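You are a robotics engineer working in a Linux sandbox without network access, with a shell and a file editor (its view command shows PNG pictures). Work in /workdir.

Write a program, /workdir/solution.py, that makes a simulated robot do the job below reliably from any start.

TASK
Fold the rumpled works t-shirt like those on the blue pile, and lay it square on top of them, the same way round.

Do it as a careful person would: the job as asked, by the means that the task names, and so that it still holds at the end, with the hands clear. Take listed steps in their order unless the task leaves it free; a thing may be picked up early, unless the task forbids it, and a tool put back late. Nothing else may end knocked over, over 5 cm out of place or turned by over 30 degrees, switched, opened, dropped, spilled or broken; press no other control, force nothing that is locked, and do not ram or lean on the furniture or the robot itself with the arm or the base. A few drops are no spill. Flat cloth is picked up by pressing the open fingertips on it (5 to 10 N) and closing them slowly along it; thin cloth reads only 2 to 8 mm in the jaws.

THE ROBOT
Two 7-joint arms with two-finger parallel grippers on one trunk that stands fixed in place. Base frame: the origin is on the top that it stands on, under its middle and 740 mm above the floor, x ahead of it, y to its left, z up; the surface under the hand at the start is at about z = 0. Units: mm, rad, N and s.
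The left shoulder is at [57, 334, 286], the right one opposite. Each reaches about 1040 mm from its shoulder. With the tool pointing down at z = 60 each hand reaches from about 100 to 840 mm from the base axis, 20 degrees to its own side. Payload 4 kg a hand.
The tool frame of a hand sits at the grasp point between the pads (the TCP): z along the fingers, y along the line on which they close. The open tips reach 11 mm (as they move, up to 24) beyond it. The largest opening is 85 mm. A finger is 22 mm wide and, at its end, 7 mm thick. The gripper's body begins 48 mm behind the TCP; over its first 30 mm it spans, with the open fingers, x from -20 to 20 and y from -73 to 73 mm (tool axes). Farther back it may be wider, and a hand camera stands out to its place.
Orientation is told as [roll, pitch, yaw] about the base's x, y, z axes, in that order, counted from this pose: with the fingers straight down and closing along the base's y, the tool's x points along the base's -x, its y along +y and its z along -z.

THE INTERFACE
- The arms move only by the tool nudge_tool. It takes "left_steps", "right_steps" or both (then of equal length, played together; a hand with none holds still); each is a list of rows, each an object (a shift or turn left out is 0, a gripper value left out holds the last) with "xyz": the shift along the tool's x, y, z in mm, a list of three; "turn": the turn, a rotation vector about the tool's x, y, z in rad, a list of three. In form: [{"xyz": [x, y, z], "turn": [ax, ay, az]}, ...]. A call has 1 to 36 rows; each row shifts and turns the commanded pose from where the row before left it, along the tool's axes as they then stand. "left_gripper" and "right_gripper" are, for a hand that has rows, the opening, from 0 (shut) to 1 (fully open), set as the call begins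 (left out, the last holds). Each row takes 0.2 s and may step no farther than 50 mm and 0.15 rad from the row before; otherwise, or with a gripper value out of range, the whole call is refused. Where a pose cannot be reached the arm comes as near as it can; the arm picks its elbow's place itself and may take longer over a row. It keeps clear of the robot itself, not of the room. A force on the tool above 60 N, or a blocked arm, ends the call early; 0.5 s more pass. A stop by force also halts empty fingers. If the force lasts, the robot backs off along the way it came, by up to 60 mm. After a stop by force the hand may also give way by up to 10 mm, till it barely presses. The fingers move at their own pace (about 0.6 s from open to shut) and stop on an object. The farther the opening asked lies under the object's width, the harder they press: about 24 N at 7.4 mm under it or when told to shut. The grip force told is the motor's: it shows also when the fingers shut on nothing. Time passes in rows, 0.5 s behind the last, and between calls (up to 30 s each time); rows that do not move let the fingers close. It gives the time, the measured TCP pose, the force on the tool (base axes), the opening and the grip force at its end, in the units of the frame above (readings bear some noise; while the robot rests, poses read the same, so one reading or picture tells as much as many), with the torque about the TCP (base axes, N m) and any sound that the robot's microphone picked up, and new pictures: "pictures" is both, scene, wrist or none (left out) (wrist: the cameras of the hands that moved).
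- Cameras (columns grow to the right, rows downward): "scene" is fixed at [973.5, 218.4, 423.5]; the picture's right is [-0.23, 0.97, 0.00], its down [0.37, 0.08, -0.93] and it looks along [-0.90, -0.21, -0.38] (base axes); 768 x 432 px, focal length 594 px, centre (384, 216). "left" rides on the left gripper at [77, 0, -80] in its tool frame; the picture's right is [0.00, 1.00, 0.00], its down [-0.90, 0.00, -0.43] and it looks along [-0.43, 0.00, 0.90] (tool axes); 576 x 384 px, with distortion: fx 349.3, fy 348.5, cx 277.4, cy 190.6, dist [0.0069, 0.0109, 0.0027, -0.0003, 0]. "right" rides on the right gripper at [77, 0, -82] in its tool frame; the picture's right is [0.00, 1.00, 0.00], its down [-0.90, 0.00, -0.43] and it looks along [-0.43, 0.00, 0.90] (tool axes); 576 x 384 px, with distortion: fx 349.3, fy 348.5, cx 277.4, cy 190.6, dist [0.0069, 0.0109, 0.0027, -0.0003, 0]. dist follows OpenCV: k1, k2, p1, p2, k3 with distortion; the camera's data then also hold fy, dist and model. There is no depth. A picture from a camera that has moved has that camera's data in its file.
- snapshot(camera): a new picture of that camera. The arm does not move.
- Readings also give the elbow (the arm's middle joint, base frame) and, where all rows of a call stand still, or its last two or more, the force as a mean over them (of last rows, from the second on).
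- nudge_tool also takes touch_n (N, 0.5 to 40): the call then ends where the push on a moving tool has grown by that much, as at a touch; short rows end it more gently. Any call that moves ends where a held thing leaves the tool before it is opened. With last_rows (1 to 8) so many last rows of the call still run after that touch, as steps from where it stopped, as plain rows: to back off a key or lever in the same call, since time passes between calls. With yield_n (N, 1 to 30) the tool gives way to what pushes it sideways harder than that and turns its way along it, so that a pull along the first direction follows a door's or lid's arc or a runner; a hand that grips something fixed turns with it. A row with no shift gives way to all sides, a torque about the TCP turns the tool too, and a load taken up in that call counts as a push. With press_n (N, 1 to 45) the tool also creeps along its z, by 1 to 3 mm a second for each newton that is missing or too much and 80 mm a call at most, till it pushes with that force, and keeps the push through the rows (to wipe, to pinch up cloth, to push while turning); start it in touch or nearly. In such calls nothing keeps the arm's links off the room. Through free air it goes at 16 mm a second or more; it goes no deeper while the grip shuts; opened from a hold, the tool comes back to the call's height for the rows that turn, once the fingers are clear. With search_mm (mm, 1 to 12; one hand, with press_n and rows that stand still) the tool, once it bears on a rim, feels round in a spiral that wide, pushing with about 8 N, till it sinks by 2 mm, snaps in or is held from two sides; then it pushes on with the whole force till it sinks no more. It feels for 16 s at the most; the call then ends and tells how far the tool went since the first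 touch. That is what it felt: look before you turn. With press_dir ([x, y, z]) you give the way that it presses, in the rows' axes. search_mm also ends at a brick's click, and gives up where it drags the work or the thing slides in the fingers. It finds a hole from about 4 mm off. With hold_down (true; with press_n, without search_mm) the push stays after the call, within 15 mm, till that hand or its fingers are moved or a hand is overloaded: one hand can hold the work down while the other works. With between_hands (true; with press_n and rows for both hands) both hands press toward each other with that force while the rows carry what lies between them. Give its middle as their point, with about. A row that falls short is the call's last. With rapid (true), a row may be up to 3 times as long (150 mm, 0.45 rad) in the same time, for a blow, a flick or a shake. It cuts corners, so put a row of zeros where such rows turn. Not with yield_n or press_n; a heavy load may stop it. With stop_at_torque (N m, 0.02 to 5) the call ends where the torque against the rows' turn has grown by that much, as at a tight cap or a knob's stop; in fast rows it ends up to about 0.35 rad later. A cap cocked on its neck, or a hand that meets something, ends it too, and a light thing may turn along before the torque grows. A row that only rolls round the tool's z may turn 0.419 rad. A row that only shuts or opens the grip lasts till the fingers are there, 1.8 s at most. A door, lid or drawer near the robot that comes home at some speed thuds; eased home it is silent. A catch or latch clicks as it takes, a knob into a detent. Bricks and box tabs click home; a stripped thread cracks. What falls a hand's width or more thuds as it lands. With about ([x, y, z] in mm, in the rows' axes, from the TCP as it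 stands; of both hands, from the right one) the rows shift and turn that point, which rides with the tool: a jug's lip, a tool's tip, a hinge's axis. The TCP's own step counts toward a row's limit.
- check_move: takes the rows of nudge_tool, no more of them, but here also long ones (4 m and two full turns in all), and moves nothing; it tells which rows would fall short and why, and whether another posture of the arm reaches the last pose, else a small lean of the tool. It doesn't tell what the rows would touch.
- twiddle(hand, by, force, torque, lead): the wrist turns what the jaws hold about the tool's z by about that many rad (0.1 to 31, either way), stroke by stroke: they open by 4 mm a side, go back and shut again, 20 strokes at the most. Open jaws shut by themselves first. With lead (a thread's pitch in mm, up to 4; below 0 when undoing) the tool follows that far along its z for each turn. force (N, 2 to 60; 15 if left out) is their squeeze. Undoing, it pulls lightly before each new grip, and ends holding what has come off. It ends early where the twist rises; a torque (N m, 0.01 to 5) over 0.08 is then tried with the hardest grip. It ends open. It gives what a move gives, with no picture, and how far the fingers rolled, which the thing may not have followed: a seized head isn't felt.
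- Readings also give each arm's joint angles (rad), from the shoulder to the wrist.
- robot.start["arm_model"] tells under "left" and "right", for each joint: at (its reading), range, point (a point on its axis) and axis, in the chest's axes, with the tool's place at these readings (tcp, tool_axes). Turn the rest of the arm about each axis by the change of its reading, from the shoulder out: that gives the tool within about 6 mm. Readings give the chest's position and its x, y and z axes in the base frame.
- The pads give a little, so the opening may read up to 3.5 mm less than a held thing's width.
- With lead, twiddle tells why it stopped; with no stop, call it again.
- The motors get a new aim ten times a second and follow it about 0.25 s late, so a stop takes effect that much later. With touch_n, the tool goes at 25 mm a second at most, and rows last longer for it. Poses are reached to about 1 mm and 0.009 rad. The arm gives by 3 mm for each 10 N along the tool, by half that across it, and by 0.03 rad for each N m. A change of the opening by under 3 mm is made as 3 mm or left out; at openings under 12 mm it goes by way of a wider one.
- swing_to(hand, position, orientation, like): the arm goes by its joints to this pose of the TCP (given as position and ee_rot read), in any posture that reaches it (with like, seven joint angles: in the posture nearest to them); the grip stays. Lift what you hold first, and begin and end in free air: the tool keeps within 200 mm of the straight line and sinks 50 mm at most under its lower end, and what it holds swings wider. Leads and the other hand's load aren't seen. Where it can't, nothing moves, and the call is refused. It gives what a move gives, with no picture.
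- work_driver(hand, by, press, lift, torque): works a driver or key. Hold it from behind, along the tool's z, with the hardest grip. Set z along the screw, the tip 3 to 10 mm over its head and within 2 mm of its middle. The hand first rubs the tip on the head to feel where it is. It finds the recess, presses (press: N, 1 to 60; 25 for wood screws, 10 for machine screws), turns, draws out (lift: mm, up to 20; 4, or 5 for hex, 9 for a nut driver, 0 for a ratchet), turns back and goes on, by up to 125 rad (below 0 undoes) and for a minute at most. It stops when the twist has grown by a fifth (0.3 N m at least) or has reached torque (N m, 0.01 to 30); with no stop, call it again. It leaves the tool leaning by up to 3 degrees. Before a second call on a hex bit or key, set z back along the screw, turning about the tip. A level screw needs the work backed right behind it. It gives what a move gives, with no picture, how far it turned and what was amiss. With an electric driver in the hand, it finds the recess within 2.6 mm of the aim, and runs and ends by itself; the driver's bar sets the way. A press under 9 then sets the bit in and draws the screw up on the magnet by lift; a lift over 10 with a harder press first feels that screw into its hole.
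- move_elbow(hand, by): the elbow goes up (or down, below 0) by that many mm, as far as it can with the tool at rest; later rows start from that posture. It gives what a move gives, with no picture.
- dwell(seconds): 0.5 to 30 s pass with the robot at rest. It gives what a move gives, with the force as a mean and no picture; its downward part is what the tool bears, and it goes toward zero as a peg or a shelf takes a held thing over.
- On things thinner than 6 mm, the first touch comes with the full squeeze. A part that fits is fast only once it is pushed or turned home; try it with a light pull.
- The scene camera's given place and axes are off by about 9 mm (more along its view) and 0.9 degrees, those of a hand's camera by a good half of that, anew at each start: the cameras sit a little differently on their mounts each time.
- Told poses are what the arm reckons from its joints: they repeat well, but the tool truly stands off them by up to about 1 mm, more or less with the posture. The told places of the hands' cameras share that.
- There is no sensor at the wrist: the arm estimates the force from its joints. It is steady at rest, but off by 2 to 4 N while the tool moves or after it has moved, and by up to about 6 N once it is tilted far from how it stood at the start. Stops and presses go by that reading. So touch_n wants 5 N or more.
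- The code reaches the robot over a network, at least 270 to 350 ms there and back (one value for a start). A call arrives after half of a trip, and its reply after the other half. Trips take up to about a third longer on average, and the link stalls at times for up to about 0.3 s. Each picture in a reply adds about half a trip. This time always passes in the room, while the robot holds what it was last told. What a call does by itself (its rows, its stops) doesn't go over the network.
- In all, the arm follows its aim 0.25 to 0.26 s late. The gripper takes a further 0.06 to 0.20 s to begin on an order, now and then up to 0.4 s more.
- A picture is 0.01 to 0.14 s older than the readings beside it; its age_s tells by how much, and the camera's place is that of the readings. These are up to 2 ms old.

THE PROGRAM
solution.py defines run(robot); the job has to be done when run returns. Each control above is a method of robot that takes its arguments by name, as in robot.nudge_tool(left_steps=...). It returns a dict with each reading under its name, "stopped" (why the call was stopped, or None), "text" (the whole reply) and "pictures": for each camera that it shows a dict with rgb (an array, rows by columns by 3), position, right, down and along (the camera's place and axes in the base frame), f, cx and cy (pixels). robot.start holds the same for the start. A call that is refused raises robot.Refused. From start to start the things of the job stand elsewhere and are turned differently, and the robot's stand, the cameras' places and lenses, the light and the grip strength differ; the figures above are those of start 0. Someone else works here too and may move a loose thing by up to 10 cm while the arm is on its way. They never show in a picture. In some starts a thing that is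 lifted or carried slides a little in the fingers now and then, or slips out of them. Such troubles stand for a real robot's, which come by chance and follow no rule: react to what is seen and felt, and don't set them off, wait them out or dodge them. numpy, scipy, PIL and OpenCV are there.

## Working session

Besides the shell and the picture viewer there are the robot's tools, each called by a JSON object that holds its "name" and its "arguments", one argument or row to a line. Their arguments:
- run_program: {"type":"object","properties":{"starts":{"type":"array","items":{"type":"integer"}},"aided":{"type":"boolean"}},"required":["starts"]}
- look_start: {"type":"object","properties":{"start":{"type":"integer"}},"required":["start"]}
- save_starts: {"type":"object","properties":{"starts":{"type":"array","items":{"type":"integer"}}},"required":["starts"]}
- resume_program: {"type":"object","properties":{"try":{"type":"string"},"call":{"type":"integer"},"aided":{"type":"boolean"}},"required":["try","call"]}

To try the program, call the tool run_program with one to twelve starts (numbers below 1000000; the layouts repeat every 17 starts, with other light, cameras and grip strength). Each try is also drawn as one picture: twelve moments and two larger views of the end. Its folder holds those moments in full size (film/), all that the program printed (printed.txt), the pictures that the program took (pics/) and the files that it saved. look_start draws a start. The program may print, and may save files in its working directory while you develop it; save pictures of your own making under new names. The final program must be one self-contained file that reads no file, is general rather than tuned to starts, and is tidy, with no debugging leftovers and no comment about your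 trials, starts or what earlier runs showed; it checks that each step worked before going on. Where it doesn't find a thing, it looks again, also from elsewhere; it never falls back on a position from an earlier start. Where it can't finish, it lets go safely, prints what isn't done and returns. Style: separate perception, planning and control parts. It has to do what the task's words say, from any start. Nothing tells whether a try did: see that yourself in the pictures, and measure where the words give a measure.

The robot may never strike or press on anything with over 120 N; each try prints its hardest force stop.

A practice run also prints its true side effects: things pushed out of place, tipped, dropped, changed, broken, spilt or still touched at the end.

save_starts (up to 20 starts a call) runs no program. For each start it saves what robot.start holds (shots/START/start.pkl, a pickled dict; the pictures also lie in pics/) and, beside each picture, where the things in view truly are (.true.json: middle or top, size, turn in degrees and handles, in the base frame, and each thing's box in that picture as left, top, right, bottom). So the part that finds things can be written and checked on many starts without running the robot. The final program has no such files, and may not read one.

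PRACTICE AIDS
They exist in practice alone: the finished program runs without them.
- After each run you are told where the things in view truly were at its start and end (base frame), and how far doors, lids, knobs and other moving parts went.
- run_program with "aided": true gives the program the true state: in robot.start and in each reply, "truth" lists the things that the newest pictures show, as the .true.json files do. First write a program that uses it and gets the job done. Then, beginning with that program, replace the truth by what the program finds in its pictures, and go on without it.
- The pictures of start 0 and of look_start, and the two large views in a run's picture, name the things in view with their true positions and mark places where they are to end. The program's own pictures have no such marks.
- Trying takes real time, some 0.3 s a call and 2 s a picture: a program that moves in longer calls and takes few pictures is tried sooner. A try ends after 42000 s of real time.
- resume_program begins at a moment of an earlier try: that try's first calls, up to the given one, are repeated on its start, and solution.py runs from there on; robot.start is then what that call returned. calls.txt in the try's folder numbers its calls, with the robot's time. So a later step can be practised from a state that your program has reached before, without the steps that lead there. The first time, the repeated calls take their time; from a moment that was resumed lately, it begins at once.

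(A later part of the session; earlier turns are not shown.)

```bash
cd /workdir; cat > lib.py <<'EOF'
import numpy as np, cv2, pickle, time
from scipy.spatial.transform import Rotation as Rot, Slerp
R0=np.diag([-1.,1,-1])
HANDS=('left','right')
def ori(roll=0,pitch=0,yaw=0):
    return Rot.from_euler('xyz',[roll,pitch,yaw]).as_matrix()@R0
def euler(R): return Rot.from_matrix(R@R0).as_euler('xyz')
def d2r(*a): return np.radians(a)
def O(roll=0,pitch=0,yaw=0): return ori(*np.radians([roll,pitch,yaw]))
class Bot:
    def __init__(s,robot):
        s.r=robot; s.last=robot.start; s.n=0; s.verbose=True
    def pose(s,h):
        return np.array(s.last[h+'_position'],float), ori(*s.last[h+'_ee_rot'])
    def show(s,tag=''):
        l=s.last
        print(tag,'t',l['t'],'stop',l.get('stopped'))
        for h in HANDS:
            print('   ',h,l[h+'_position'],np.degrees(l[h+'_ee_rot']).round(1),'F',l[h+'_wrist_force'],'w',l[h+'_grip_width'],l[h+'_finger_force'],'q',l[h+'_joint angles'],'e',l[h+'_elbow'])
    def rows(s,h,poses):
        p,R=s.pose(h); out=[]
        for q,Q in poses:
            out.append({'xyz':[float(v) for v in R.T@(q-p)],'turn':[float(v) for v in Rot.from_matrix(R.T@Q).as_rotvec()]})
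            p,R=q,Q
        return out
    def play(s,paths,tag='',**kw):
        n=len(next(iter(paths.values())))
        pics=kw.pop('pictures',None)
        for a in range(0,n,36):
            args={h+'_steps':s.rows(h,paths[h][a:a+36]) for h in paths}
            if pics and a+36>=n: args['pictures']=pics
            s.last=s.r.nudge_tool(**args,**kw)
            if s.last['stopped']: break
        if s.verbose or s.last['stopped']: s.show(tag)
        return s.last
    def interp(s,ways,step=40,turn=0.12,start=None):
        # ways: dict hand -> list of (p,R) of equal length
        cur={h:(start[h] if start else s.pose(h)) for h in ways}
        out={h:[] for h in ways}
        for i in range(len(next(iter(ways.values())))):
            n=1; tg={}
            for h in ways:
                p,R=cur[h]; q,Q=ways[h][i]
                q=p if q is None else np.array(q,float); Q=R if Q is None else Q
                tg[h]=(q,Q)
                n=max(n,int(np.ceil(np.linalg.norm(q-p)/step)),int(np.ceil(Rot.from_matrix(R.T@Q).magnitude()/turn)))
            for h in ways:
                p,R=cur[h]; q,Q=tg[h]; v=Rot.from_matrix(R.T@Q).as_rotvec()
                for k in range(1,n+1):
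                    out[h].append((p+(q-p)*k/n,R@Rot.from_rotvec(v*k/n).as_matrix()))
            cur=tg
        return out
    def go(s,left=None,right=None,step=40,turn=0.12,tag='',**kw):
        ways={h:(w if isinstance(w,list) else [w]) for h,w in (('left',left),('right',right)) if w is not None}
        return s.play(s.interp(ways,step,turn),tag=tag,**kw)
    def still(s,hands,n=2,tag='',**kw):
        s.last=s.r.nudge_tool(**{h+'_steps':[{'xyz':[0,0,0]}]*n for h in hands},**kw)
        if s.verbose: s.show(tag)
        return s.last
    def snap(s,cam):
        r=s.r.snapshot(camera=cam)
        return r['pictures'][cam]
EOF
cat > solution.py <<'EOF'
import sys; sys.path.insert(0,'/workdir')
from lib import *
def run(robot):
    b=Bot(robot)
    t0=time.time()
    print([m for m in dir(robot) if not m.startswith('_')])
    r=b.go(left=([420,300,600],O(0,25,0)),right=([420,-100,600],O(0,25,0)),pictures='both')
    print(r['text']); print(r.keys())
    r=b.go(left=([420,600,600],O(0,25,0)),right=([420,-600,600],O(0,25,0)),pictures='wrist')
    r=b.go(left=([420,200,750],O(0,25,0)),right=([420,-200,750],O(0,25,0)),pictures='wrist')
    r=b.go(left=([450,424,350],O(0,25,0)),right=([450,-50,450],O(0,25,0)),pictures='wrist')
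    print(time.time()-t0)
EOF
```

```text
(no output)
```

{"name": "run_program", "arguments": {
  "starts": [2],
  "aided": true
}}

```text
start 2: the program ran to its end; ended at 9 s after 4 calls; force stops 0; side effects: none; picture: runs/003_start2/film.png
truly, at the start (base frame, mm): works t-shirt middle [434.0, -26.0, 12.0], its own corners (two of the hem, then the upper outer ends) [[326.0, 166.0, 2.0], [437.0, -319.0, 2.0], [486.0, -29.0, 34.0], [579.0, 8.0, 28.0]], the middle of its top edge [227.0, 16.0, 2.0], 37% lying open; folded works t-shirt middle [476.0, 424.0, 29.0], turned 91.0 degrees; folded works t-shirt middle [459.0, 419.0, 9.0], turned 89.0 degrees
truly, at the end (base frame, mm): works t-shirt middle [434.0, -26.0, 12.0], its own corners (two of the hem, then the upper outer ends) [[326.0, 166.0, 2.0], [437.0, -319.0, 2.0], [486.0, -29.0, 34.0], [579.0, 8.0, 28.0]], the middle of its top edge [227.0, 16.0, 2.0], 37% lying open; folded works t-shirt middle [476.0, 424.0, 29.0], turned 91.0 degrees
 [420.0, 244.4, 451.7]
left_ee_rot: [0.0, 0.218, -0.002]
left_wrist_force: [-0.2, 0.6, 0.7]
left_moment: [-0.09, -0.08, 0.07]
left_grip_width: 85.2
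left_finger_force: 0.0
left_joint angles: [-0.176, 0.37, -0.637, 1.028, 0.134, 2.007, 2.738]
left_elbow: [204.8, 363.0, 679.8]
right_position: [469.3, -194.4, 444.0]
right_ee_rot: [-0.003, 0.209, 0.0]
right_wrist_force: [-0.3, 1.1, -0.4]
right_moment: [-0.27, -0.15, 0.06]
right_grip_width: 85.2
right_finger_force: 0.1
right_joint angles: [0.063, 0.508, -0.485, 0.812, 0.145, 2.053, 2.681]
right_elbow: [262.1, -323.0, 655.0]
right hand out of reach, approached as far as the arm can: row 5 (row 5: joint 6 at its end (1 is at the shoulder); short by 7.0 mm and 0.017 rad)
left joints allow a turn about the tool's z of: [0.349, -6.283]
right joints allow a turn about the tool's z of: [5.934, -0.349]
chest position: [-0.1, 0.1, 285.9]
chest axes: [[1.0, 0.0, 0.0], [0.0, 1.0, 0.0], [0.0, 0.0, 1.0]]
dict_keys(['stopped', 'text', 't', 'left_position', 'left_ee_rot', 'left_wrist_force', 'left_moment', 'left_grip_width', 'left_finger_force', 'left_joint angles', 'left_elbow', 'right_position', 'right_ee_rot', 'right_wrist_force', 'right_moment', 'right_grip_width', 'right_finger_force', 'right_joint angles', 'right_elbow', 'right hand out of reach, approached as far as the arm can', "left joints allow a turn about the tool's z of", "right joints allow a turn about the tool's z of", 'chest position', 'chest axes', 'truth', 'pictures'])
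 t 4.8 stop None
    left [418.4, 277.0, 467.6] [-0.6 12.8 -0.1] F [0.8, -0.3, 1.0] w 85.2 0.1 q [-0.07, 0.323, -0.305, 0.993, 0.04, 2.054, 2.927] e [191.0, 345.1, 686.0]
    right [467.4, -206.8, 448.6] [ 0.2 11.9  0. ] F [-0.5, 2.1, -0.7] w 85.2 0.1 q [0.131, 0.469, -0.255, 0.826, 0.04, 2.053, 2.786] e [247.9, -311.1, 662.1]
 t 7.1 stop None
    left [418.6, 276.9, 467.4] [-0.5 12.8 -0.1] F [0.8, -0.3, 0.9] w 85.2 0.0 q [-0.07, 0.323, -0.307, 0.993, 0.042, 2.054, 2.927] e [190.9, 345.0, 685.1]
    right [464.0, -208.1, 458.2] [ 0.9 10.6 -0.4] F [1.5, 1.0, -1.9] w 85.2 0.0 q [0.276, 0.429, 0.061, 0.838, -0.093, 2.053, 2.88] e [230.0, -287.1, 668.0]
 t 8.7 stop None
    left [424.9, 306.7, 444.0] [-0.3 14.9  0.1] F [-1.7, -1.1, 2.2] w 85.2 0.0 q [-0.129, 0.346, -0.291, 1.044, 0.058, 2.019, 3.0] e [199.3, 354.1, 681.8]
    right [463.2, -200.2, 458.0] [ 1.3 10.4 -0.3] F [-0.4, 1.8, -0.7] w 85.2 0.1 q [0.204, 0.435, -0.11, 0.833, -0.035, 2.042, 2.813] e [234.0, -300.0, 668.0]
20.28971266746521
```

```bash
cd /workdir; ls -R runs/003_start2; cat runs/003_start2/calls.txt | cut -c1-300; head -c 1500 runs/003_start2/printed.txt
```

```text
runs/003_start2:
calls.txt
film
film.png
pics
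printed.txt
solution.py

runs/003_start2/film:
00_0s.png
01_0s.png
02_2s.png
03_2s.png
04_2s.png
05_2s.png
06_9s.png
07_9s.png
08_9s.png
09_9s.png
10_9s.png
11_9s.png

runs/003_start2/pics:
000_left.json
000_left.png
000_right.json
000_right.png
000_scene.json
000_scene.png
001_left.json
001_left.png
001_right.json
001_right.png
001_scene.json
001_scene.png
002_left.json
002_left.png
002_right.json
002_right.png
003_left.json
003_left.png
003_right.json
003_right.png
004_left.json
004_left.png
004_right.json
004_right.png
1 2.3 s nudge_tool
2 4.8 s nudge_tool
3 7.1 s nudge_tool
4 8.7 s nudge_tool
['Refused', 'start']
 t 2.3 stop None
    left [420.0, 244.4, 451.7] [ 0.  12.5 -0.1] F [-0.2, 0.6, 0.7] w 85.2 0.0 q [-0.176, 0.37, -0.637, 1.028, 0.134, 2.007, 2.738] e [204.8, 363.0, 679.8]
    right [469.3, -194.4, 444.0] [-0.2 12.   0. ] F [-0.3, 1.1, -0.4] w 85.2 0.1 q [0.063, 0.508, -0.485, 0.812, 0.145, 2.053, 2.681] e [262.1, -323.0, 655.0]
t: 2.3
left_position: [420.0, 244.4, 451.7]
left_ee_rot: [0.0, 0.218, -0.002]
left_wrist_force: [-0.2, 0.6, 0.7]
left_moment: [-0.09, -0.08, 0.07]
left_grip_width: 85.2
left_finger_force: 0.0
left_joint angles: [-0.176, 0.37, -0.637, 1.028, 0.134, 2.007, 2.738]
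left_elbow: [204.8, 363.0, 679.8]
right_position: [469.3, -194.4, 444.0]
right_ee_rot: [-0.003, 0.209, 0.0]
right_wrist_force: [-0.3, 1.1, -0.4]
right_moment: [-0.27, -0.15, 0.06]
right_grip_width: 85.2
right_finger_force: 0.1
right_joint angles: [0.063, 0.508, -0.485, 0.812, 0.145, 2.053, 2.681]
right_elbow: [262.1, -323.0, 655.0]
right hand out of reach, approached as far as the arm can: row 5 (row 5: joint 6 at its end (1 is at the shoulder); short by 7.0 mm and 0.017 rad)
left joints allow a turn about the tool's z of: [0.349, -6.283]
right joints allow a turn about the tool's z of: [5.934, -0.349]
chest position: [-0.1, 0.1, 285.9]
chest axes: [[1.0, 0.0, 0.0], [0.0, 1.0, 0.0], [0.0, 0.0, 1.0]]
dict_keys(['stopped', 'text', 't', 'left_position', 'left_ee_rot', 'left_wrist_force', 'left_moment', 'left_grip_width', 'left_finger_force', 'left_joint angles', 'left_elbow', 
```

View /workdir/runs/003_start2/film.png

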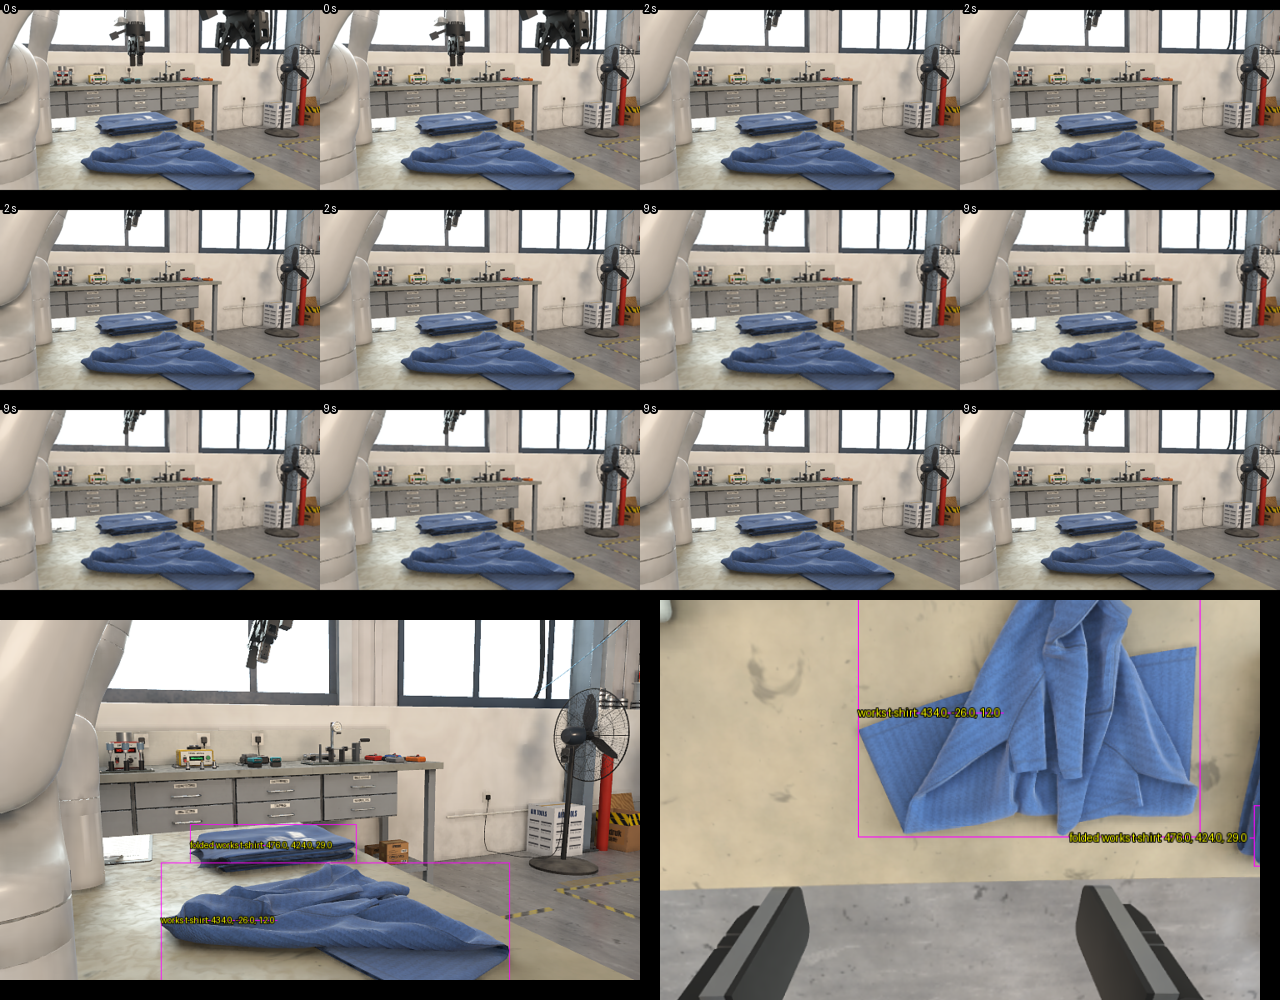

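```bash
cd /workdir; cat > kin.py <<'EOF'
import numpy as np, pickle
from scipy.spatial.transform import Rotation as Rot
from lib import *
class Arm:
    def __init__(s,start,h):
        m=start['arm_model'][h]; s.at=np.array(m['at']); s.rng=np.array(m['range'])
        s.c=np.array(start['chest position'])
        s.pt=np.array(m['point'])+s.c; s.ax=np.array(m['axis']); s.ax/=np.linalg.norm(s.ax,axis=1)[:,None]
        s.tcp=np.array(m['tcp'])+s.c; s.R=Rot.from_matrix(np.array(m['tool_axes']).T).as_matrix()
    def fk(s,q):
        R=np.eye(3); t=np.zeros(3); P=[];A=[]
        for i in range(7):
            P.append(R@s.pt[i]+t); A.append(R@s.ax[i])
            a=s.ax[i]; th=q[i]-s.at[i]
            K=np.array([[0,-a[2],a[1]],[a[2],0,-a[0]],[-a[1],a[0],0]])
            Q=np.eye(3)+np.sin(th)*K+(1-np.cos(th))*K@K
            t=t+R@(s.pt[i]-Q@s.pt[i]); R=R@Q
        return R@s.tcp+t,R@s.R,np.array(P),np.array(A)
    def ik(s,p,Rg,q,it=60,margin=0.03):
        q=np.array(q,float); lo=s.rng[:,0]+margin; hi=s.rng[:,1]-margin
        for _ in range(it):
            x,R,P,A=s.fk(q)
            e=np.r_[(p-x)/300,Rot.from_matrix(Rg@R.T).as_rotvec()]
            if np.linalg.norm(e)<1e-3: break
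            J=np.r_[np.cross(A,x-P).T/300,A.T]
            n=np.linalg.norm(e)
            if n>0.3: e=e*0.3/n
            act=np.ones(7,bool)
            for _ in range(3):
                Ja=J*act
                dq=Ja.T@np.linalg.solve(Ja@Ja.T+1e-3*np.eye(6),e)
                bad=((q+dq>hi)&(q>=hi-1e-9))|((q+dq<lo)&(q<=lo+1e-9))
                if not (bad&act).any(): break
                act&=~bad
            q=np.clip(q+dq,lo,hi)
        x,R,P,A=s.fk(q)
        return q,np.linalg.norm(p-x),Rot.from_matrix(Rg@R.T).magnitude()
START=pickle.load(open('/workdir/shots/0/start.pkl','rb'))
ARM={h:Arm(START,h) for h in HANDS}
if __name__=='__main__':
    a=ARM['left']
    x,R,P,A=a.fk(np.zeros(7)); print(x,P.round(),A.round(2))
    print(a.fk([-0.176, 0.37, -0.637, 1.028, 0.134, 2.007, 2.738])[0])
    for pitch in (0,-25,-45,-70,-90):
        print('pitch',pitch,'(tool leaning forward); rows z, columns x 150..950, y=250')
        for z in (900,800,700,600,500,400,300,150,10):
            line=''
            for x in range(150,1000,50):
                Rg=Rot.from_euler('y',np.radians(pitch)).as_matrix()@O(0,0,180)
                q,e,r=a.ik(np.array([x,250,z]),Rg,[0.1,0.3,0,1.5,0,1.2,0.])
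                line+=' #' if e<2 and r<0.01 else ' .'
            print('%4d'%z,line)
EOF
python3 kin.py
```

```text
[  60.09584383  328.50641369 1330.41356013] [[  60.  330.  158.]
 [  60.  335.  286.]
 [  60.  342.  496.]
 [  60.  335.  707.]
 [  60.  329.  915.]
 [  60.  329. 1021.]
 [  60.  328. 1188.]] [[ 0.  0. -1.]
 [-0.  1.  0.]
 [-0. -0.  1.]
 [-0.  1. -0.]
 [-0.  0.  1.]
 [-0.  1. -0.]
 [-0.  0.  1.]]
[420.07306273 243.97673282 451.8537332 ]
pitch 0 (tool leaning forward); rows z, columns x 150..950, y=250
 900  . . . . . . . . . . . . . . . . .
 800  . . . . . . . . . . . . . . . . .
 700  . . . . . . . . . . . . . . . . .
 600  . . . . . . . . . . . . . . . . .
 500  # # # # # # # # . . . . . . . . .
 400  # # # # # # # # # # # . . . . . .
 300  # # # # # # # # # # # # . . . . .
 150  . . # # # # # # # # # # # . . . .
  10  . . . # # # # # # # # # # . . . .
pitch -25 (tool leaning forward); rows z, columns x 150..950, y=250
 900  . . . . . . . . . . . . . . . . .
 800  . . . . . . . . . . . . . . . . .
 700  . . . . . . . . . . . . . . . . .
 600  . # # # # # # # # # . . . . . . .
 500  # # # # # # # # # # # # . . . . .
 400  # # # # # # # # # # # # # # . . .
 300  # # # # # # # # # # # # # # # . .
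 150  . . . . . # # # # # # # # # # # .
  10  . . . . . . # # # # # # # # # # .
pitch -45 (tool leaning forward); rows z, columns x 150..950, y=250
 900  . . . . . . . . . . . . . . . . .
 800  . . . . . . . . . . . . . . . . .
 700  # # # # # # # # # # # . . . . . .
 600  # # # # # # # # # # # # # . . . .
 500  # # # # # # # # # # # # # # # . .
 400  # # # # # # # # # # # # # # # # .
 300  # # # # # # # # # # # # # # # # #
 150  . . . . . . . # # # # # # # # # #
  10  . . . . . . . # # # # # # # # # #
pitch -70 (tool leaning forward); rows z, columns x 150..950, y=250
 900  . . # # # # # . . . . . . . . . .
 800  # # # # # # # # # # # # . . . . .
 700  # # # # # # # # # # # # # # # . .
 600  # # # # # # # # # # # # # # # # #
 500  # # # # # # # # # # # # # # # # #
 400  # # # . . . # # # # # # # # # # #
 300  # . . . . . . . # # # # # # # # #
 150  . . . . . . . . . # # # # # # # #
  10  # . . . . . . . # # # # # # # # #
pitch -90 (tool leaning forward); rows z, columns x 150..950, y=250
 900  # # # # # # # # # # # # # . . . .
 800  # # # # # # # # # # # # # # # . .
 700  # # # # # # # # # # # # # # # # #
 600  # # # # # # # # # # # # # # # # #
 500  # # # . . . . # # # # # # # # # #
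 400  # . . . . . . . . # # # # # # # #
 300  . . . . . . . . . # # # # # # # #
 150  # . . . . . . . . # # # # # # # #
  10  # # # # . # # # # # # # # # # # #
```

```bash
cd /workdir; cat >> lib.py <<'EOF'
def L(lean,yaw,heading=0):
    """tool yawed by yaw, then leaning by lean degrees toward heading"""
    ax=np.array([np.sin(np.radians(heading)),-np.cos(np.radians(heading)),0])
    return Rot.from_rotvec(ax*np.radians(lean)).as_matrix()@O(0,0,yaw)
EOF
cat > solution.py <<'EOF'
import sys; sys.path.insert(0,'/workdir')
from lib import *
def run(robot):
    b=Bot(robot)
    t0=time.time()
    r=b.go(left=[([450,250,330],O(0,0,90)),([450,250,400],O(0,0,180)),([450,400,600],L(25,180))],right=[([450,-150,330],O(0,0,-90)),([450,-150,400],O(0,0,-180)),([450,-100,600],L(25,180))],pictures='both')
    r=b.go(left=([420,750,580],L(25,180)),right=([420,-700,580],L(25,180)),pictures='wrist')
    r=b.go(left=([250,200,580],L(25,180)),right=([250,-450,580],L(25,180)),pictures='wrist')
    r=b.go(left=([400,424,300],L(25,180)),right=([420,-50,400],L(25,180)),pictures='wrist')
    print(time.time()-t0)
EOF
cat > mont.py <<'EOF'
import sys,glob,os
from PIL import Image, ImageDraw
def mont(files,out,cols=3,w=576):
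    ims=[Image.open(f).convert('RGB') for f in files]
    ims=[i.resize((w,int(i.height*w/i.width))) for i in ims]
    h=max(i.height for i in ims); rows=(len(ims)+cols-1)//cols
    W=Image.new('RGB',(w*cols,h*rows))
    for k,(i,f) in enumerate(zip(ims,files)):
        ImageDraw.Draw(i).text((3,3),os.path.basename(f),fill=(255,255,0))
        W.paste(i,(k%cols*w,k//cols*h))
    W.save(out)
if __name__=='__main__':
    mont(sys.argv[3:],'/workdir/tmp/m.png',int(sys.argv[1]),int(sys.argv[2]))
EOF
```

```text
(no output)
```

{"name": "run_program", "arguments": {
  "starts": [2],
  "aided": true
}}

```text
start 2: the program ran to its end; ended at 21 s after 4 calls; force stops 0; side effects: none; picture: runs/004_start2/film.png
truly, at the start (base frame, mm): works t-shirt middle [434.0, -26.0, 12.0], its own corners (two of the hem, then the upper outer ends) [[326.0, 166.0, 2.0], [437.0, -319.0, 2.0], [486.0, -29.0, 34.0], [579.0, 8.0, 28.0]], the middle of its top edge [227.0, 16.0, 2.0], 37% lying open; folded works t-shirt middle [476.0, 424.0, 29.0], turned 91.0 degrees; folded works t-shirt middle [459.0, 419.0, 9.0], turned 89.0 degrees
truly, at the end (base frame, mm): works t-shirt middle [434.0, -26.0, 12.0], its own corners (two of the hem, then the upper outer ends) [[326.0, 166.0, 2.0], [437.0, -319.0, 2.0], [486.0, -29.0, 34.0], [579.0, 8.0, 28.0]], the middle of its top edge [227.0, 16.0, 2.0], 37% lying open; folded works t-shirt middle [476.0, 424.0, 29.0], turned 91.0 degrees; folded works t-shirt middle [459.0, 419.0, 9.0], turned 89.0 degrees
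 t 8.0 stop None
    left [450.3, 400.0, 600.6] [  -0.2   24.9 -179.8] F [1.2, 0.9, -0.2] w 85.2 0.0 q [-0.19, 0.016, 0.077, 0.965, -0.11, 1.737, 0.222] e [65.8, 337.0, 706.8]
    right [450.0, -100.3, 599.9] [   0.    24.9 -179.9] F [-0.2, 0.2, 0.9] w 85.2 0.1 q [0.492, 0.243, -0.396, 0.712, 0.44, 1.876, -0.66] e [150.1, -289.0, 695.0]
 t 12.6 stop None
    left [424.1, 712.1, 581.1] [  0.   25.4 179.7] F [1.8, -0.4, 1.0] w 85.2 0.1 q [-1.045, 0.548, -0.08, 0.269, -0.367, 2.044, 0.773] e [165.0, 522.1, 645.0]
    right [420.3, -663.4, 580.0] [   0.    25.1 -179.9] F [1.7, 1.1, 0.6] w 85.2 0.1 q [-0.782, 0.36, 0.429, 0.613, -0.595, 1.944, 0.881] e [162.9, -440.1, 679.1]
 t 16.7 stop None
    left [250.8, 198.7, 581.3] [  -0.4   25.  -180. ] F [2.4, -1.6, 1.9] w 85.2 0.0 q [-0.869, -0.579, -0.457, 1.262, -0.449, 1.95, 0.162] e [-95.0, 155.9, 635.9]
    right [251.3, -447.6, 580.3] [1.000e-01 2.500e+01 1.795e+02] F [0.4, -3.1, 0.9] w 85.2 0.1 q [-0.634, -0.335, 0.197, 1.302, -0.26, 1.854, 0.707] e [-54.0, -252.9, 684.0]
 t 20.3 stop None
    left [399.7, 423.2, 298.5] [   0.6   25.  -179.7] F [-0.2, -0.8, 1.4] w 85.2 0.0 q [-0.878, -0.143, -0.375, 2.107, -0.365, 0.815, 0.696] e [15.9, 285.9, 701.9]
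    right [417.8, -49.6, 401.3] [  -0.3   24.9 -179.9] F [0.7, -1.7, 0.3] w 85.2 0.1 q [-1.269, -0.55, -1.408, 1.504, -0.466, 1.283, -0.202] e [-16.9, -117.9, 641.0]
37.39946889877319
```

```bash
cd /workdir; python3 mont.py 3 576 runs/004_start2/pics/00[1-4]_{left,right}.png
```

```text
(no output)
```

View /workdir/tmp/m.png

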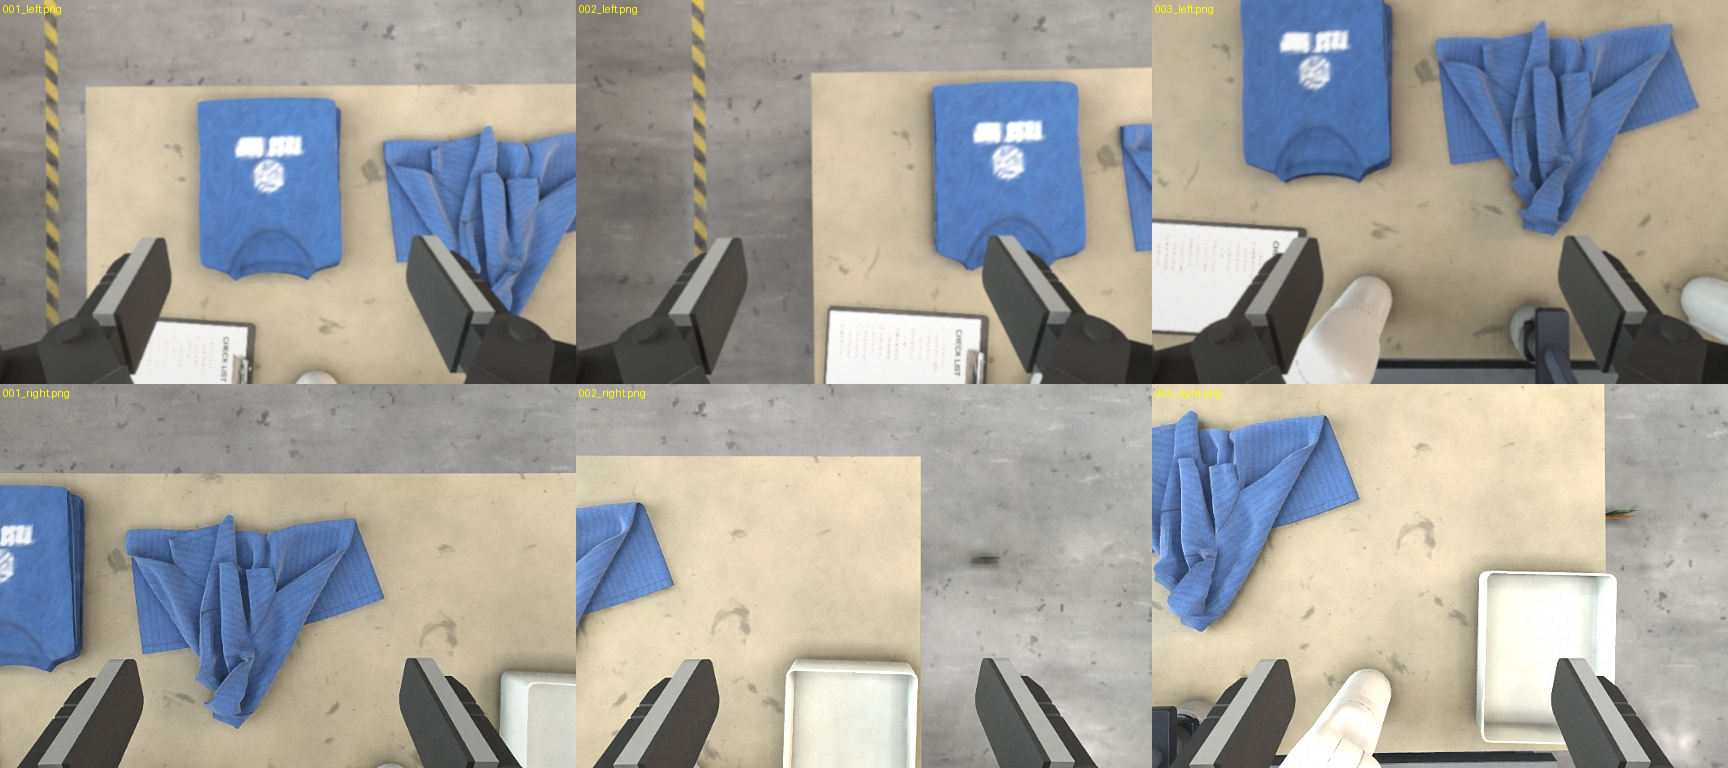

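```bash
cd /workdir; cat > view.py <<'EOF'
import numpy as np, cv2, json, sys, glob, os
def load(f):
    p=json.load(open(f.replace('.png','.json'))); p={k:(np.array(v) if isinstance(v,list) else v) for k,v in p.items()}
    p['rgb']=cv2.imread(f)[:,:,::-1].copy(); return p
def project(p,X):
    d=np.asarray(X,float)-p['position']; z=d@p['along']; z=np.where(z>1,z,np.nan); x=d@p['right']/z; y=d@p['down']/z
    if 'dist' in p:
        k1,k2,p1,p2,k3=p['dist']; r=x*x+y*y; g=1+r*(k1+r*(k2+r*k3))
        x,y=x*g+2*p1*x*y+p2*(r+2*x*x), y*g+p1*(r+2*y*y)+2*p2*x*y
    return np.stack([p['cx']+p['f']*x,p['cy']+p.get('fy',p['f'])*y],-1)
def ortho(p,box=(-100,800,-850,850),res=2.,z=0):
    xs=np.arange(box[1],box[0],-res); ys=np.arange(box[3],box[2],-res)
    X,Y=np.meshgrid(xs,ys,indexing='ij'); uv=np.nan_to_num(project(p,np.stack([X,Y,np.full_like(X,z)],-1)),nan=-99).astype(np.float32)
    return cv2.remap(p['rgb'],uv[...,0],uv[...,1],cv2.INTER_CUBIC)
def grid(im,box,res,st=100):
    im=im.copy(); o=im.copy()
    for x in range(int(np.ceil(box[0]/st))*st,int(box[1]),st):
        r=int(round((box[1]-x)/res)); cv2.line(o,(0,r),(im.shape[1],r),(255,255,0),1); cv2.putText(im,str(x),(2,r-2),0,0.4,(255,0,0),1)
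    for y in range(int(np.ceil(box[2]/st))*st,int(box[3]),st):
        c=int(round((box[3]-y)/res)); cv2.line(o,(c,0),(c,im.shape[0]),(255,255,0),1); cv2.putText(im,str(y),(c+2,12),0,0.4,(255,0,0),1)
    return cv2.addWeighted(im,0.75,o,0.25,0)
if __name__=='__main__':
    # view.py x0,x1,y0,y1 res z cols files
    box=[float(v) for v in sys.argv[1].split(',')]; res=float(sys.argv[2]); z=float(sys.argv[3]); cols=int(sys.argv[4])
    ims=[]
    for f in sys.argv[5:]:
        im=grid(ortho(load(f),box,res,z),box,res); cv2.putText(im,'/'.join(f.split('/')[-3::2]),(40,im.shape[0]-6),0,0.45,(255,0,0),1); ims.append(im)
    while len(ims)%cols: ims.append(ims[0]*0)
    cv2.imwrite('/workdir/tmp/m.png',np.vstack([np.hstack(ims[i:i+cols]) for i in range(0,len(ims),cols)])[:,:,::-1])
EOF
python3 view.py " -100,800,-850,850" 2 0 2 runs/004_start2/pics/00[1-3]_{left,right}.png; cp tmp/m.png tmp/m1.png;  python3 view.py " 200,720,200,650" 0.6 38 1 runs/004_start2/pics/004_left.png
```

```text
Traceback (most recent call last):
  File "/workdir/view.py", line 27, in <module>
    im=grid(ortho(load(f),box,res,z),box,res); cv2.putText(im,'/'.join(f.split('/')[-3::2]),(40,im.shape[0]-6),0,0.45,(255,0,0),1); ims.append(im)
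                  ~~~~^^^
  File "/workdir/view.py", line 3, in load
    p=json.load(open(f.replace('.png','.json'))); p={k:(np.array(v) if isinstance(v,list) else v) for k,v in p.items()}
                ~~~~^^^^^^^^^^^^^^^^^^^^^^^^^^^
FileNotFoundError: [Errno 2] No such file or directory: 'runs/004_start2/pics/004_left.json'
```

View /workdir/tmp/m1.png

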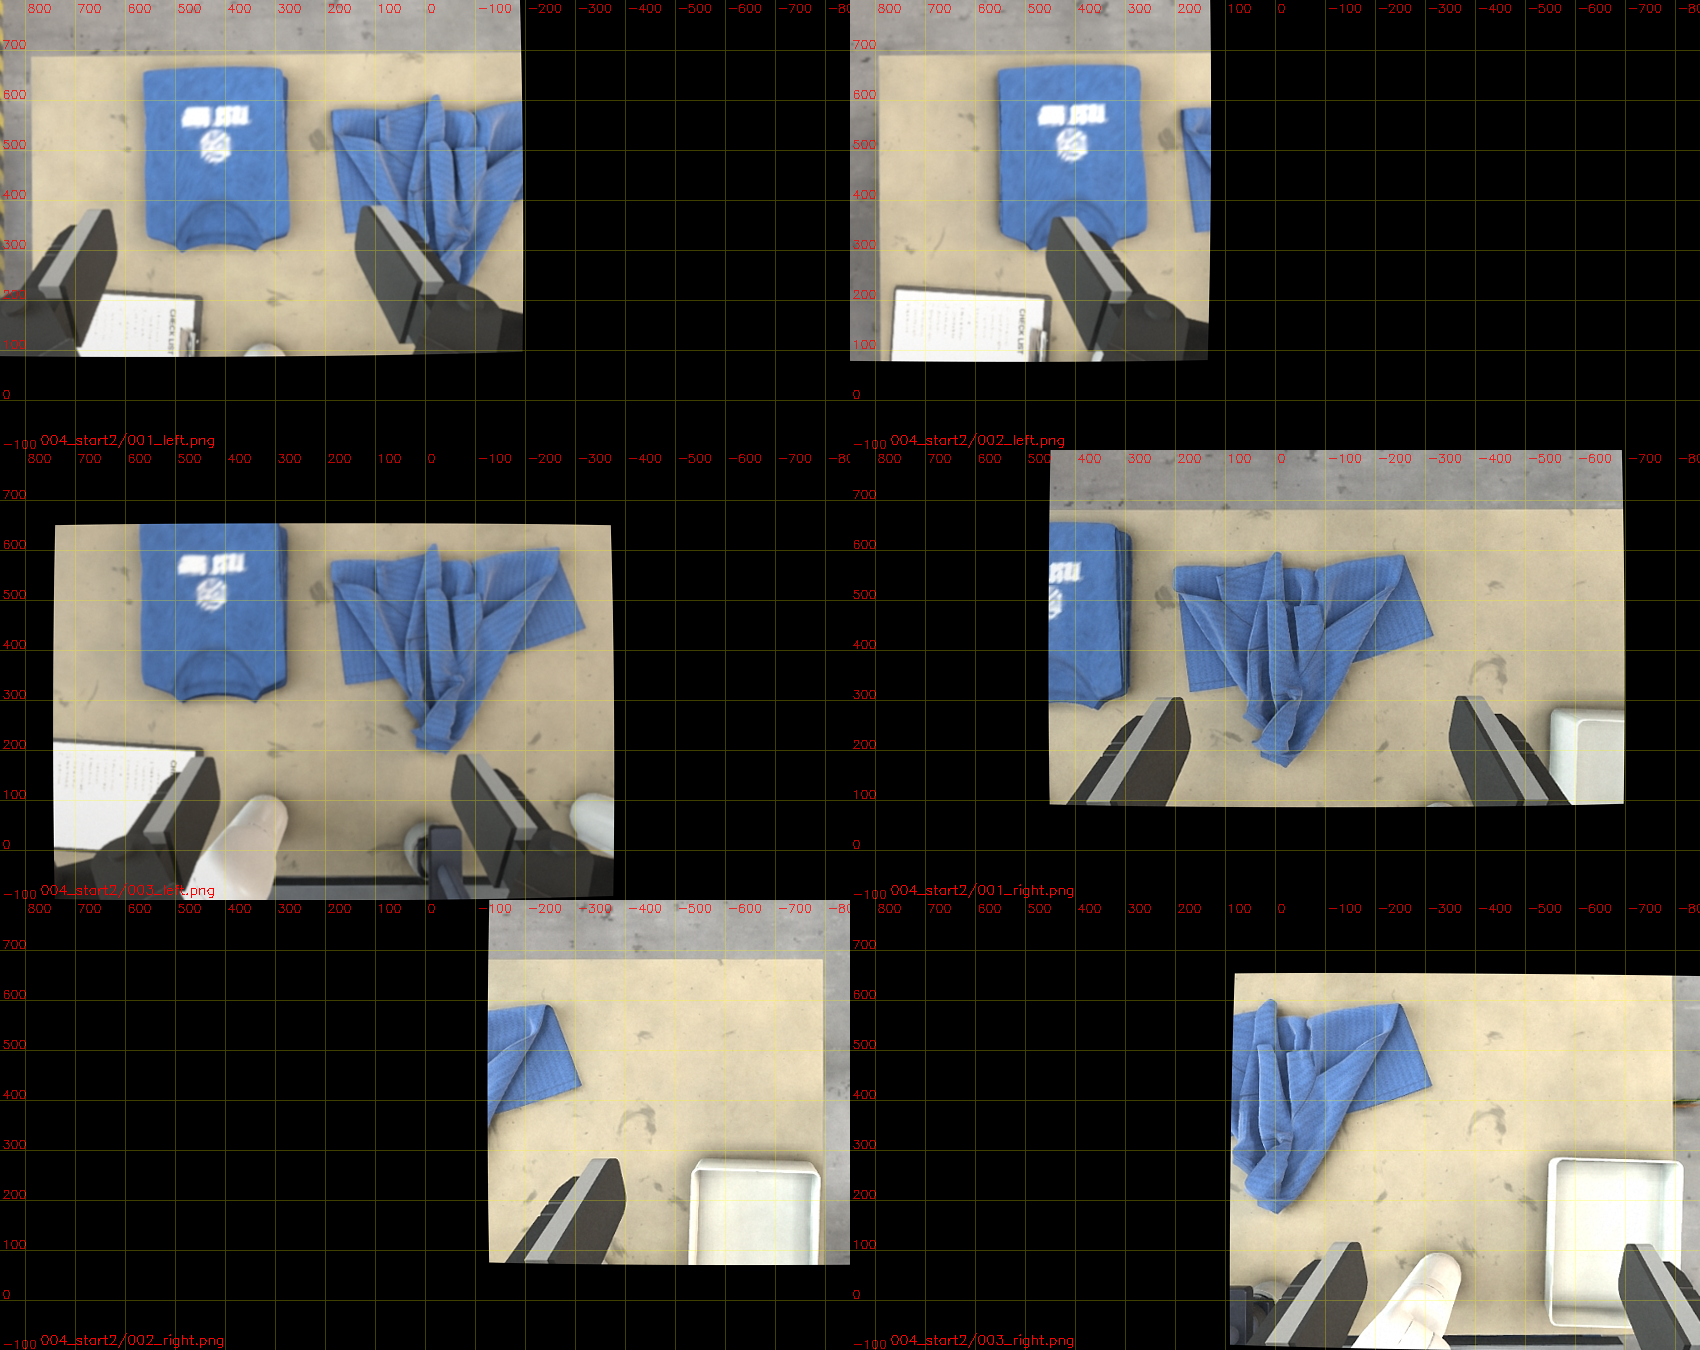

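View /workdir/tmp/m.png

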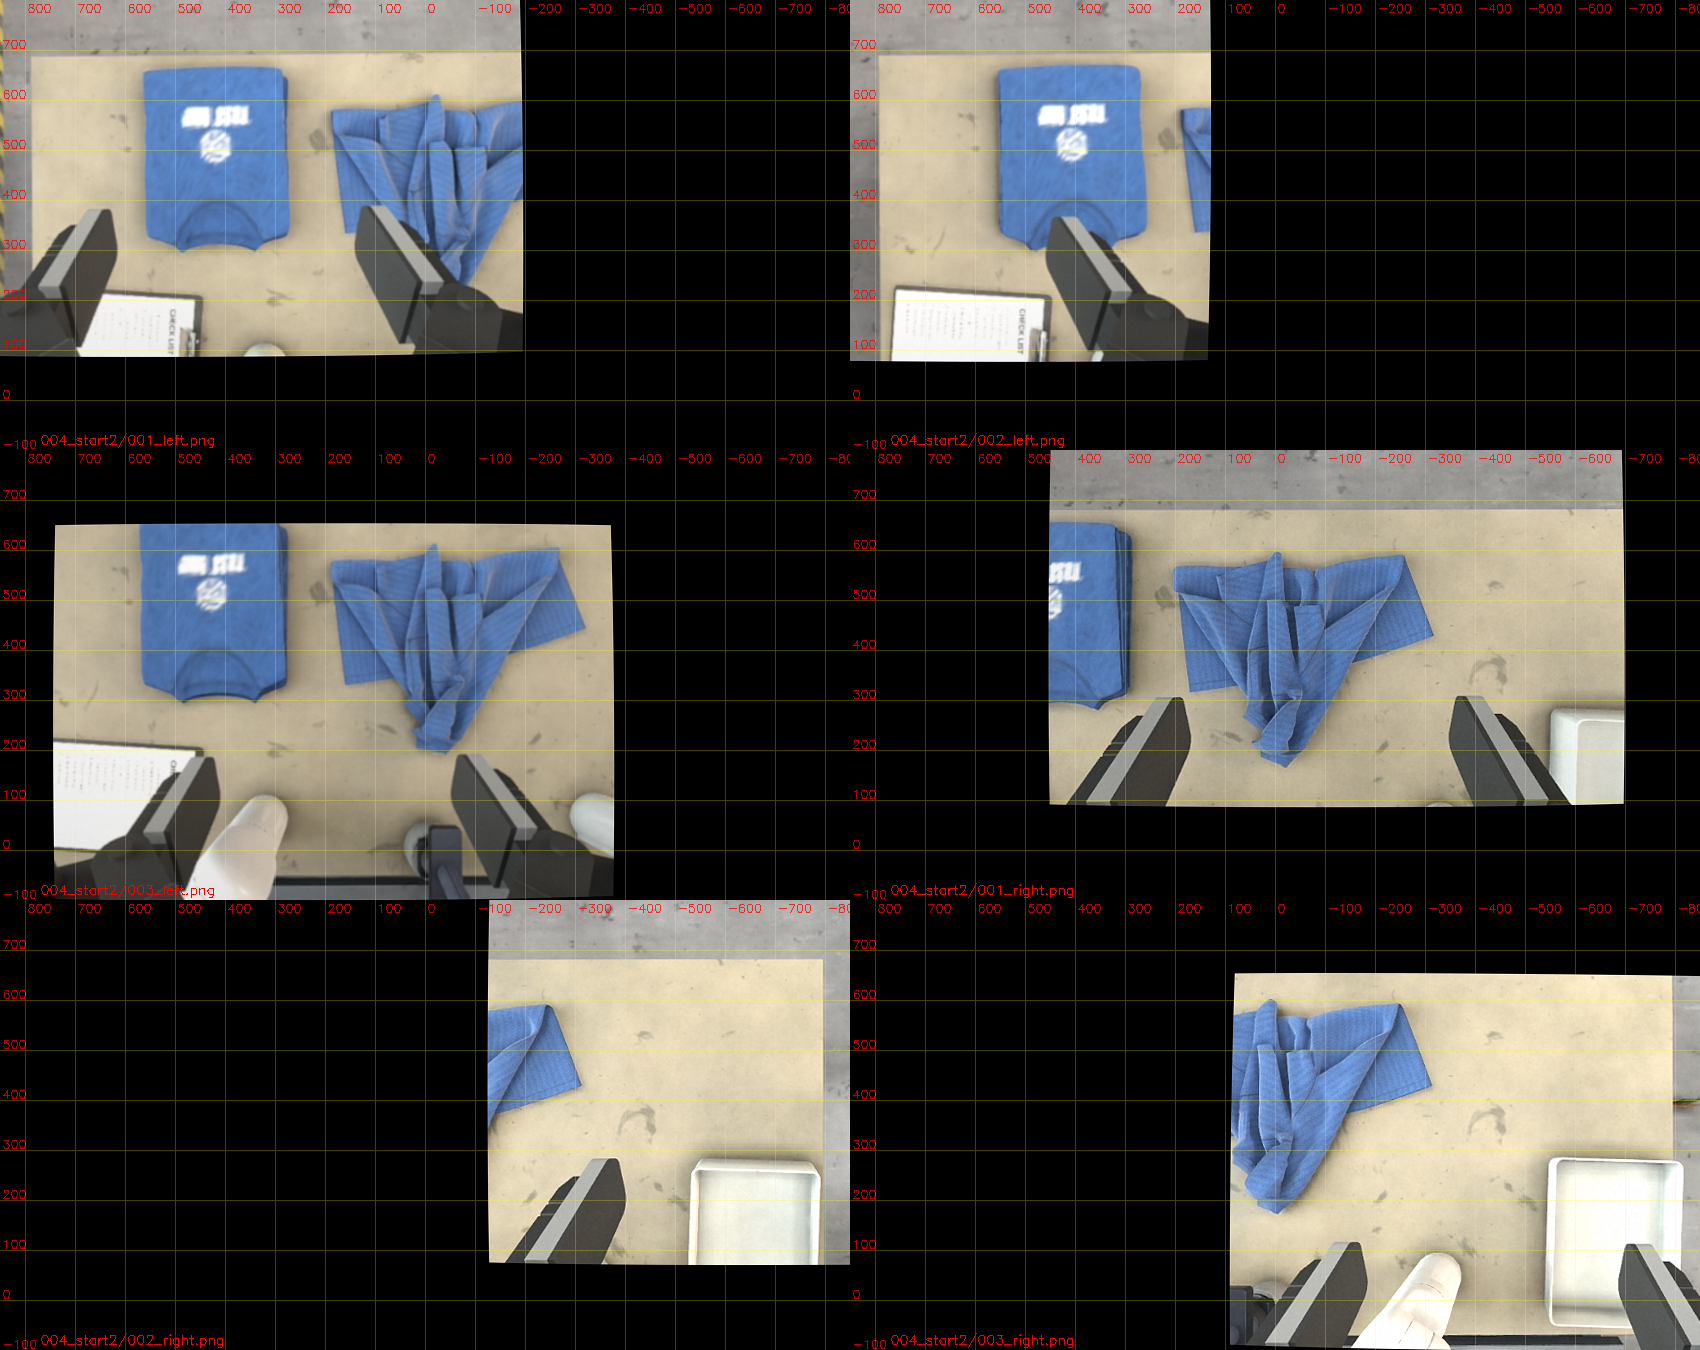

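```bash
cd /workdir; ls -la runs/004_start2/pics runs/004_start2; cat runs/004_start2/calls.txt; ls pics
```

```text
runs/004_start2:
total 1092
drwxr-xr-x 4 agent agent    4096 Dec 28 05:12 .
drwxr-xr-x 5 agent agent    4096 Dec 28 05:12 ..
-rw-r--r-- 1 agent agent      79 Jan  1  1970 calls.txt
drwxr-xr-x 2 agent agent    4096 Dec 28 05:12 film
-rw-r--r-- 1 agent agent 1086300 Jan  1  1970 film.png
drwxr-xr-x 2 agent agent    4096 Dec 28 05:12 pics
-rw-r--r-- 1 agent agent    1400 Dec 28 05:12 printed.txt
-rw-r--r-- 1 agent agent     622 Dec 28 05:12 solution.py

runs/004_start2/pics:
total 3948
drwxr-xr-x 2 agent agent   4096 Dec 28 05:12 .
drwxr-xr-x 4 agent agent   4096 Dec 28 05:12 ..
-rw-r--r-- 1 agent agent    271 Jan  1  1970 000_left.json
-rw-r--r-- 1 agent agent 271696 Jan  1  1970 000_left.png
-rw-r--r-- 1 agent agent    271 Jan  1  1970 000_right.json
-rw-r--r-- 1 agent agent 315979 Jan  1  1970 000_right.png
-rw-r--r-- 1 agent agent    195 Jan  1  1970 000_scene.json
-rw-r--r-- 1 agent agent 547058 Jan  1  1970 000_scene.png
-rw-r--r-- 1 agent agent    271 Jan  1  1970 001_left.json
-rw-r--r-- 1 agent agent 263468 Jan  1  1970 001_left.png
-rw-r--r-- 1 agent agent    275 Jan  1  1970 001_right.json
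-rw-r--r-- 1 agent agent 318718 Jan  1  1970 001_right.png
-rw-r--r-- 1 agent agent    195 Jan  1  1970 001_scene.json
-rw-r--r-- 1 agent agent 526303 Jan  1  1970 001_scene.png
-rw-r--r-- 1 agent agent    266 Jan  1  1970 002_left.json
-rw-r--r-- 1 agent agent 253693 Jan  1  1970 002_left.png
-rw-r--r-- 1 agent agent    269 Jan  1  1970 002_right.json
-rw-r--r-- 1 agent agent 305772 Jan  1  1970 002_right.png
-rw-r--r-- 1 agent agent    268 Jan  1  1970 003_left.json
-rw-r--r-- 1 agent agent 263708 Jan  1  1970 003_left.png
-rw-r--r-- 1 agent agent    272 Jan  1  1970 003_right.json
-rw-r--r-- 1 agent agent 322212 Jan  1  1970 003_right.png
-rw-r--r-- 1 agent agent    271 Jan  1  1970 005_left.json
-rw-r--r-- 1 agent agent 248662 Jan  1  1970 005_left.png
-rw-r--r-- 1 agent agent    268 Jan  1  1970 005_right.json
-rw-r--r-- 1 agent agent 326245 Jan  1  1970 005_right.png
1 8.0 s nudge_tool
2 12.6 s nudge_tool
3 16.7 s nudge_tool
4 20.3 s nudge_tool
```

```bash
cd /workdir; cat >> lib.py <<'EOF'
def truth(b):
    t=b.last.get('truth')
    if isinstance(t,dict): t=t.get('things',t)
    return t
def tshirt(b):
    for u in truth(b) or []:
        if u['name']=='works t-shirt': return u
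EOF
cat > solution.py <<'EOF'
import sys; sys.path.insert(0,'/workdir')
from lib import *
def run(robot):
    b=Bot(robot)
    t0=time.time()
    print(truth(b))
    c=np.array(tshirt(b)['own_corners'],float)
    u=c[0]-c[1]; u/=np.linalg.norm(u); v=np.array([u[1],-u[0],0]); a=np.degrees(np.arctan2(v[1],v[0]))
    pl=c[0]-u*22+v*30; pr=c[1]+u*22+v*30
    Z=np.array([0,0,1.])
    b.go(left=(pl+Z*150,O(0,0,90+a)),right=(pr+Z*150,O(0,0,-90+a)),left_gripper=0.5,right_gripper=0.5,pictures='wrist')
    b.go(left=(pl+Z*35,None),right=(pr+Z*35,None))
    b.still(HANDS,8,press_n=7,pictures='wrist')
    print(b.last['text'])
    for g in (0.35,0.2,0.0):
        b.still(HANDS,3,press_n=7,left_gripper=g,right_gripper=g)
    print(b.last['text'])
    b.go(left=(pl+Z*100,None),right=(pr+Z*100,None),step=20,pictures='both')
    print(time.time()-t0)
    def P(x,y,z,lean,yaw): return ([x,y,z],L(lean,yaw))
    b.go(left=[P(420,150,400,20,90),P(450,150,800,70,90)],right=[P(420,-300,400,20,-90),P(450,-300,800,70,-90)],step=30,pictures='both')
    print(tshirt(b))
    print(time.time()-t0)
    b.go(left=[P(760,150,780,75,90),P(800,150,450,45,90),P(760,150,150,25,90)],right=[P(760,-300,780,75,-90),P(800,-300,450,45,-90),P(760,-300,150,25,-90)],step=30,pictures='both')
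    print(tshirt(b))
    b.go(left=[P(600,150,60,0,90),P(230,130,40,0,90)],right=[P(600,-300,60,0,-90),P(330,-320,40,0,-90)],step=30,pictures='both')
    print(tshirt(b))
    b.still(HANDS,3,left_gripper=0.6,right_gripper=0.6)
    r=b.go(left=[([350,130,200],O(0,0,90)),([450,250,400],O(0,0,180)),([450,300,600],L(25,180))],right=[([350,-320,200],O(0,0,-90)),([450,-150,400],O(0,0,-180)),([450,-100,600],L(25,180))],pictures='both')
    print(tshirt(b))
    print(time.time()-t0)
EOF
```

```text
(no output)
```

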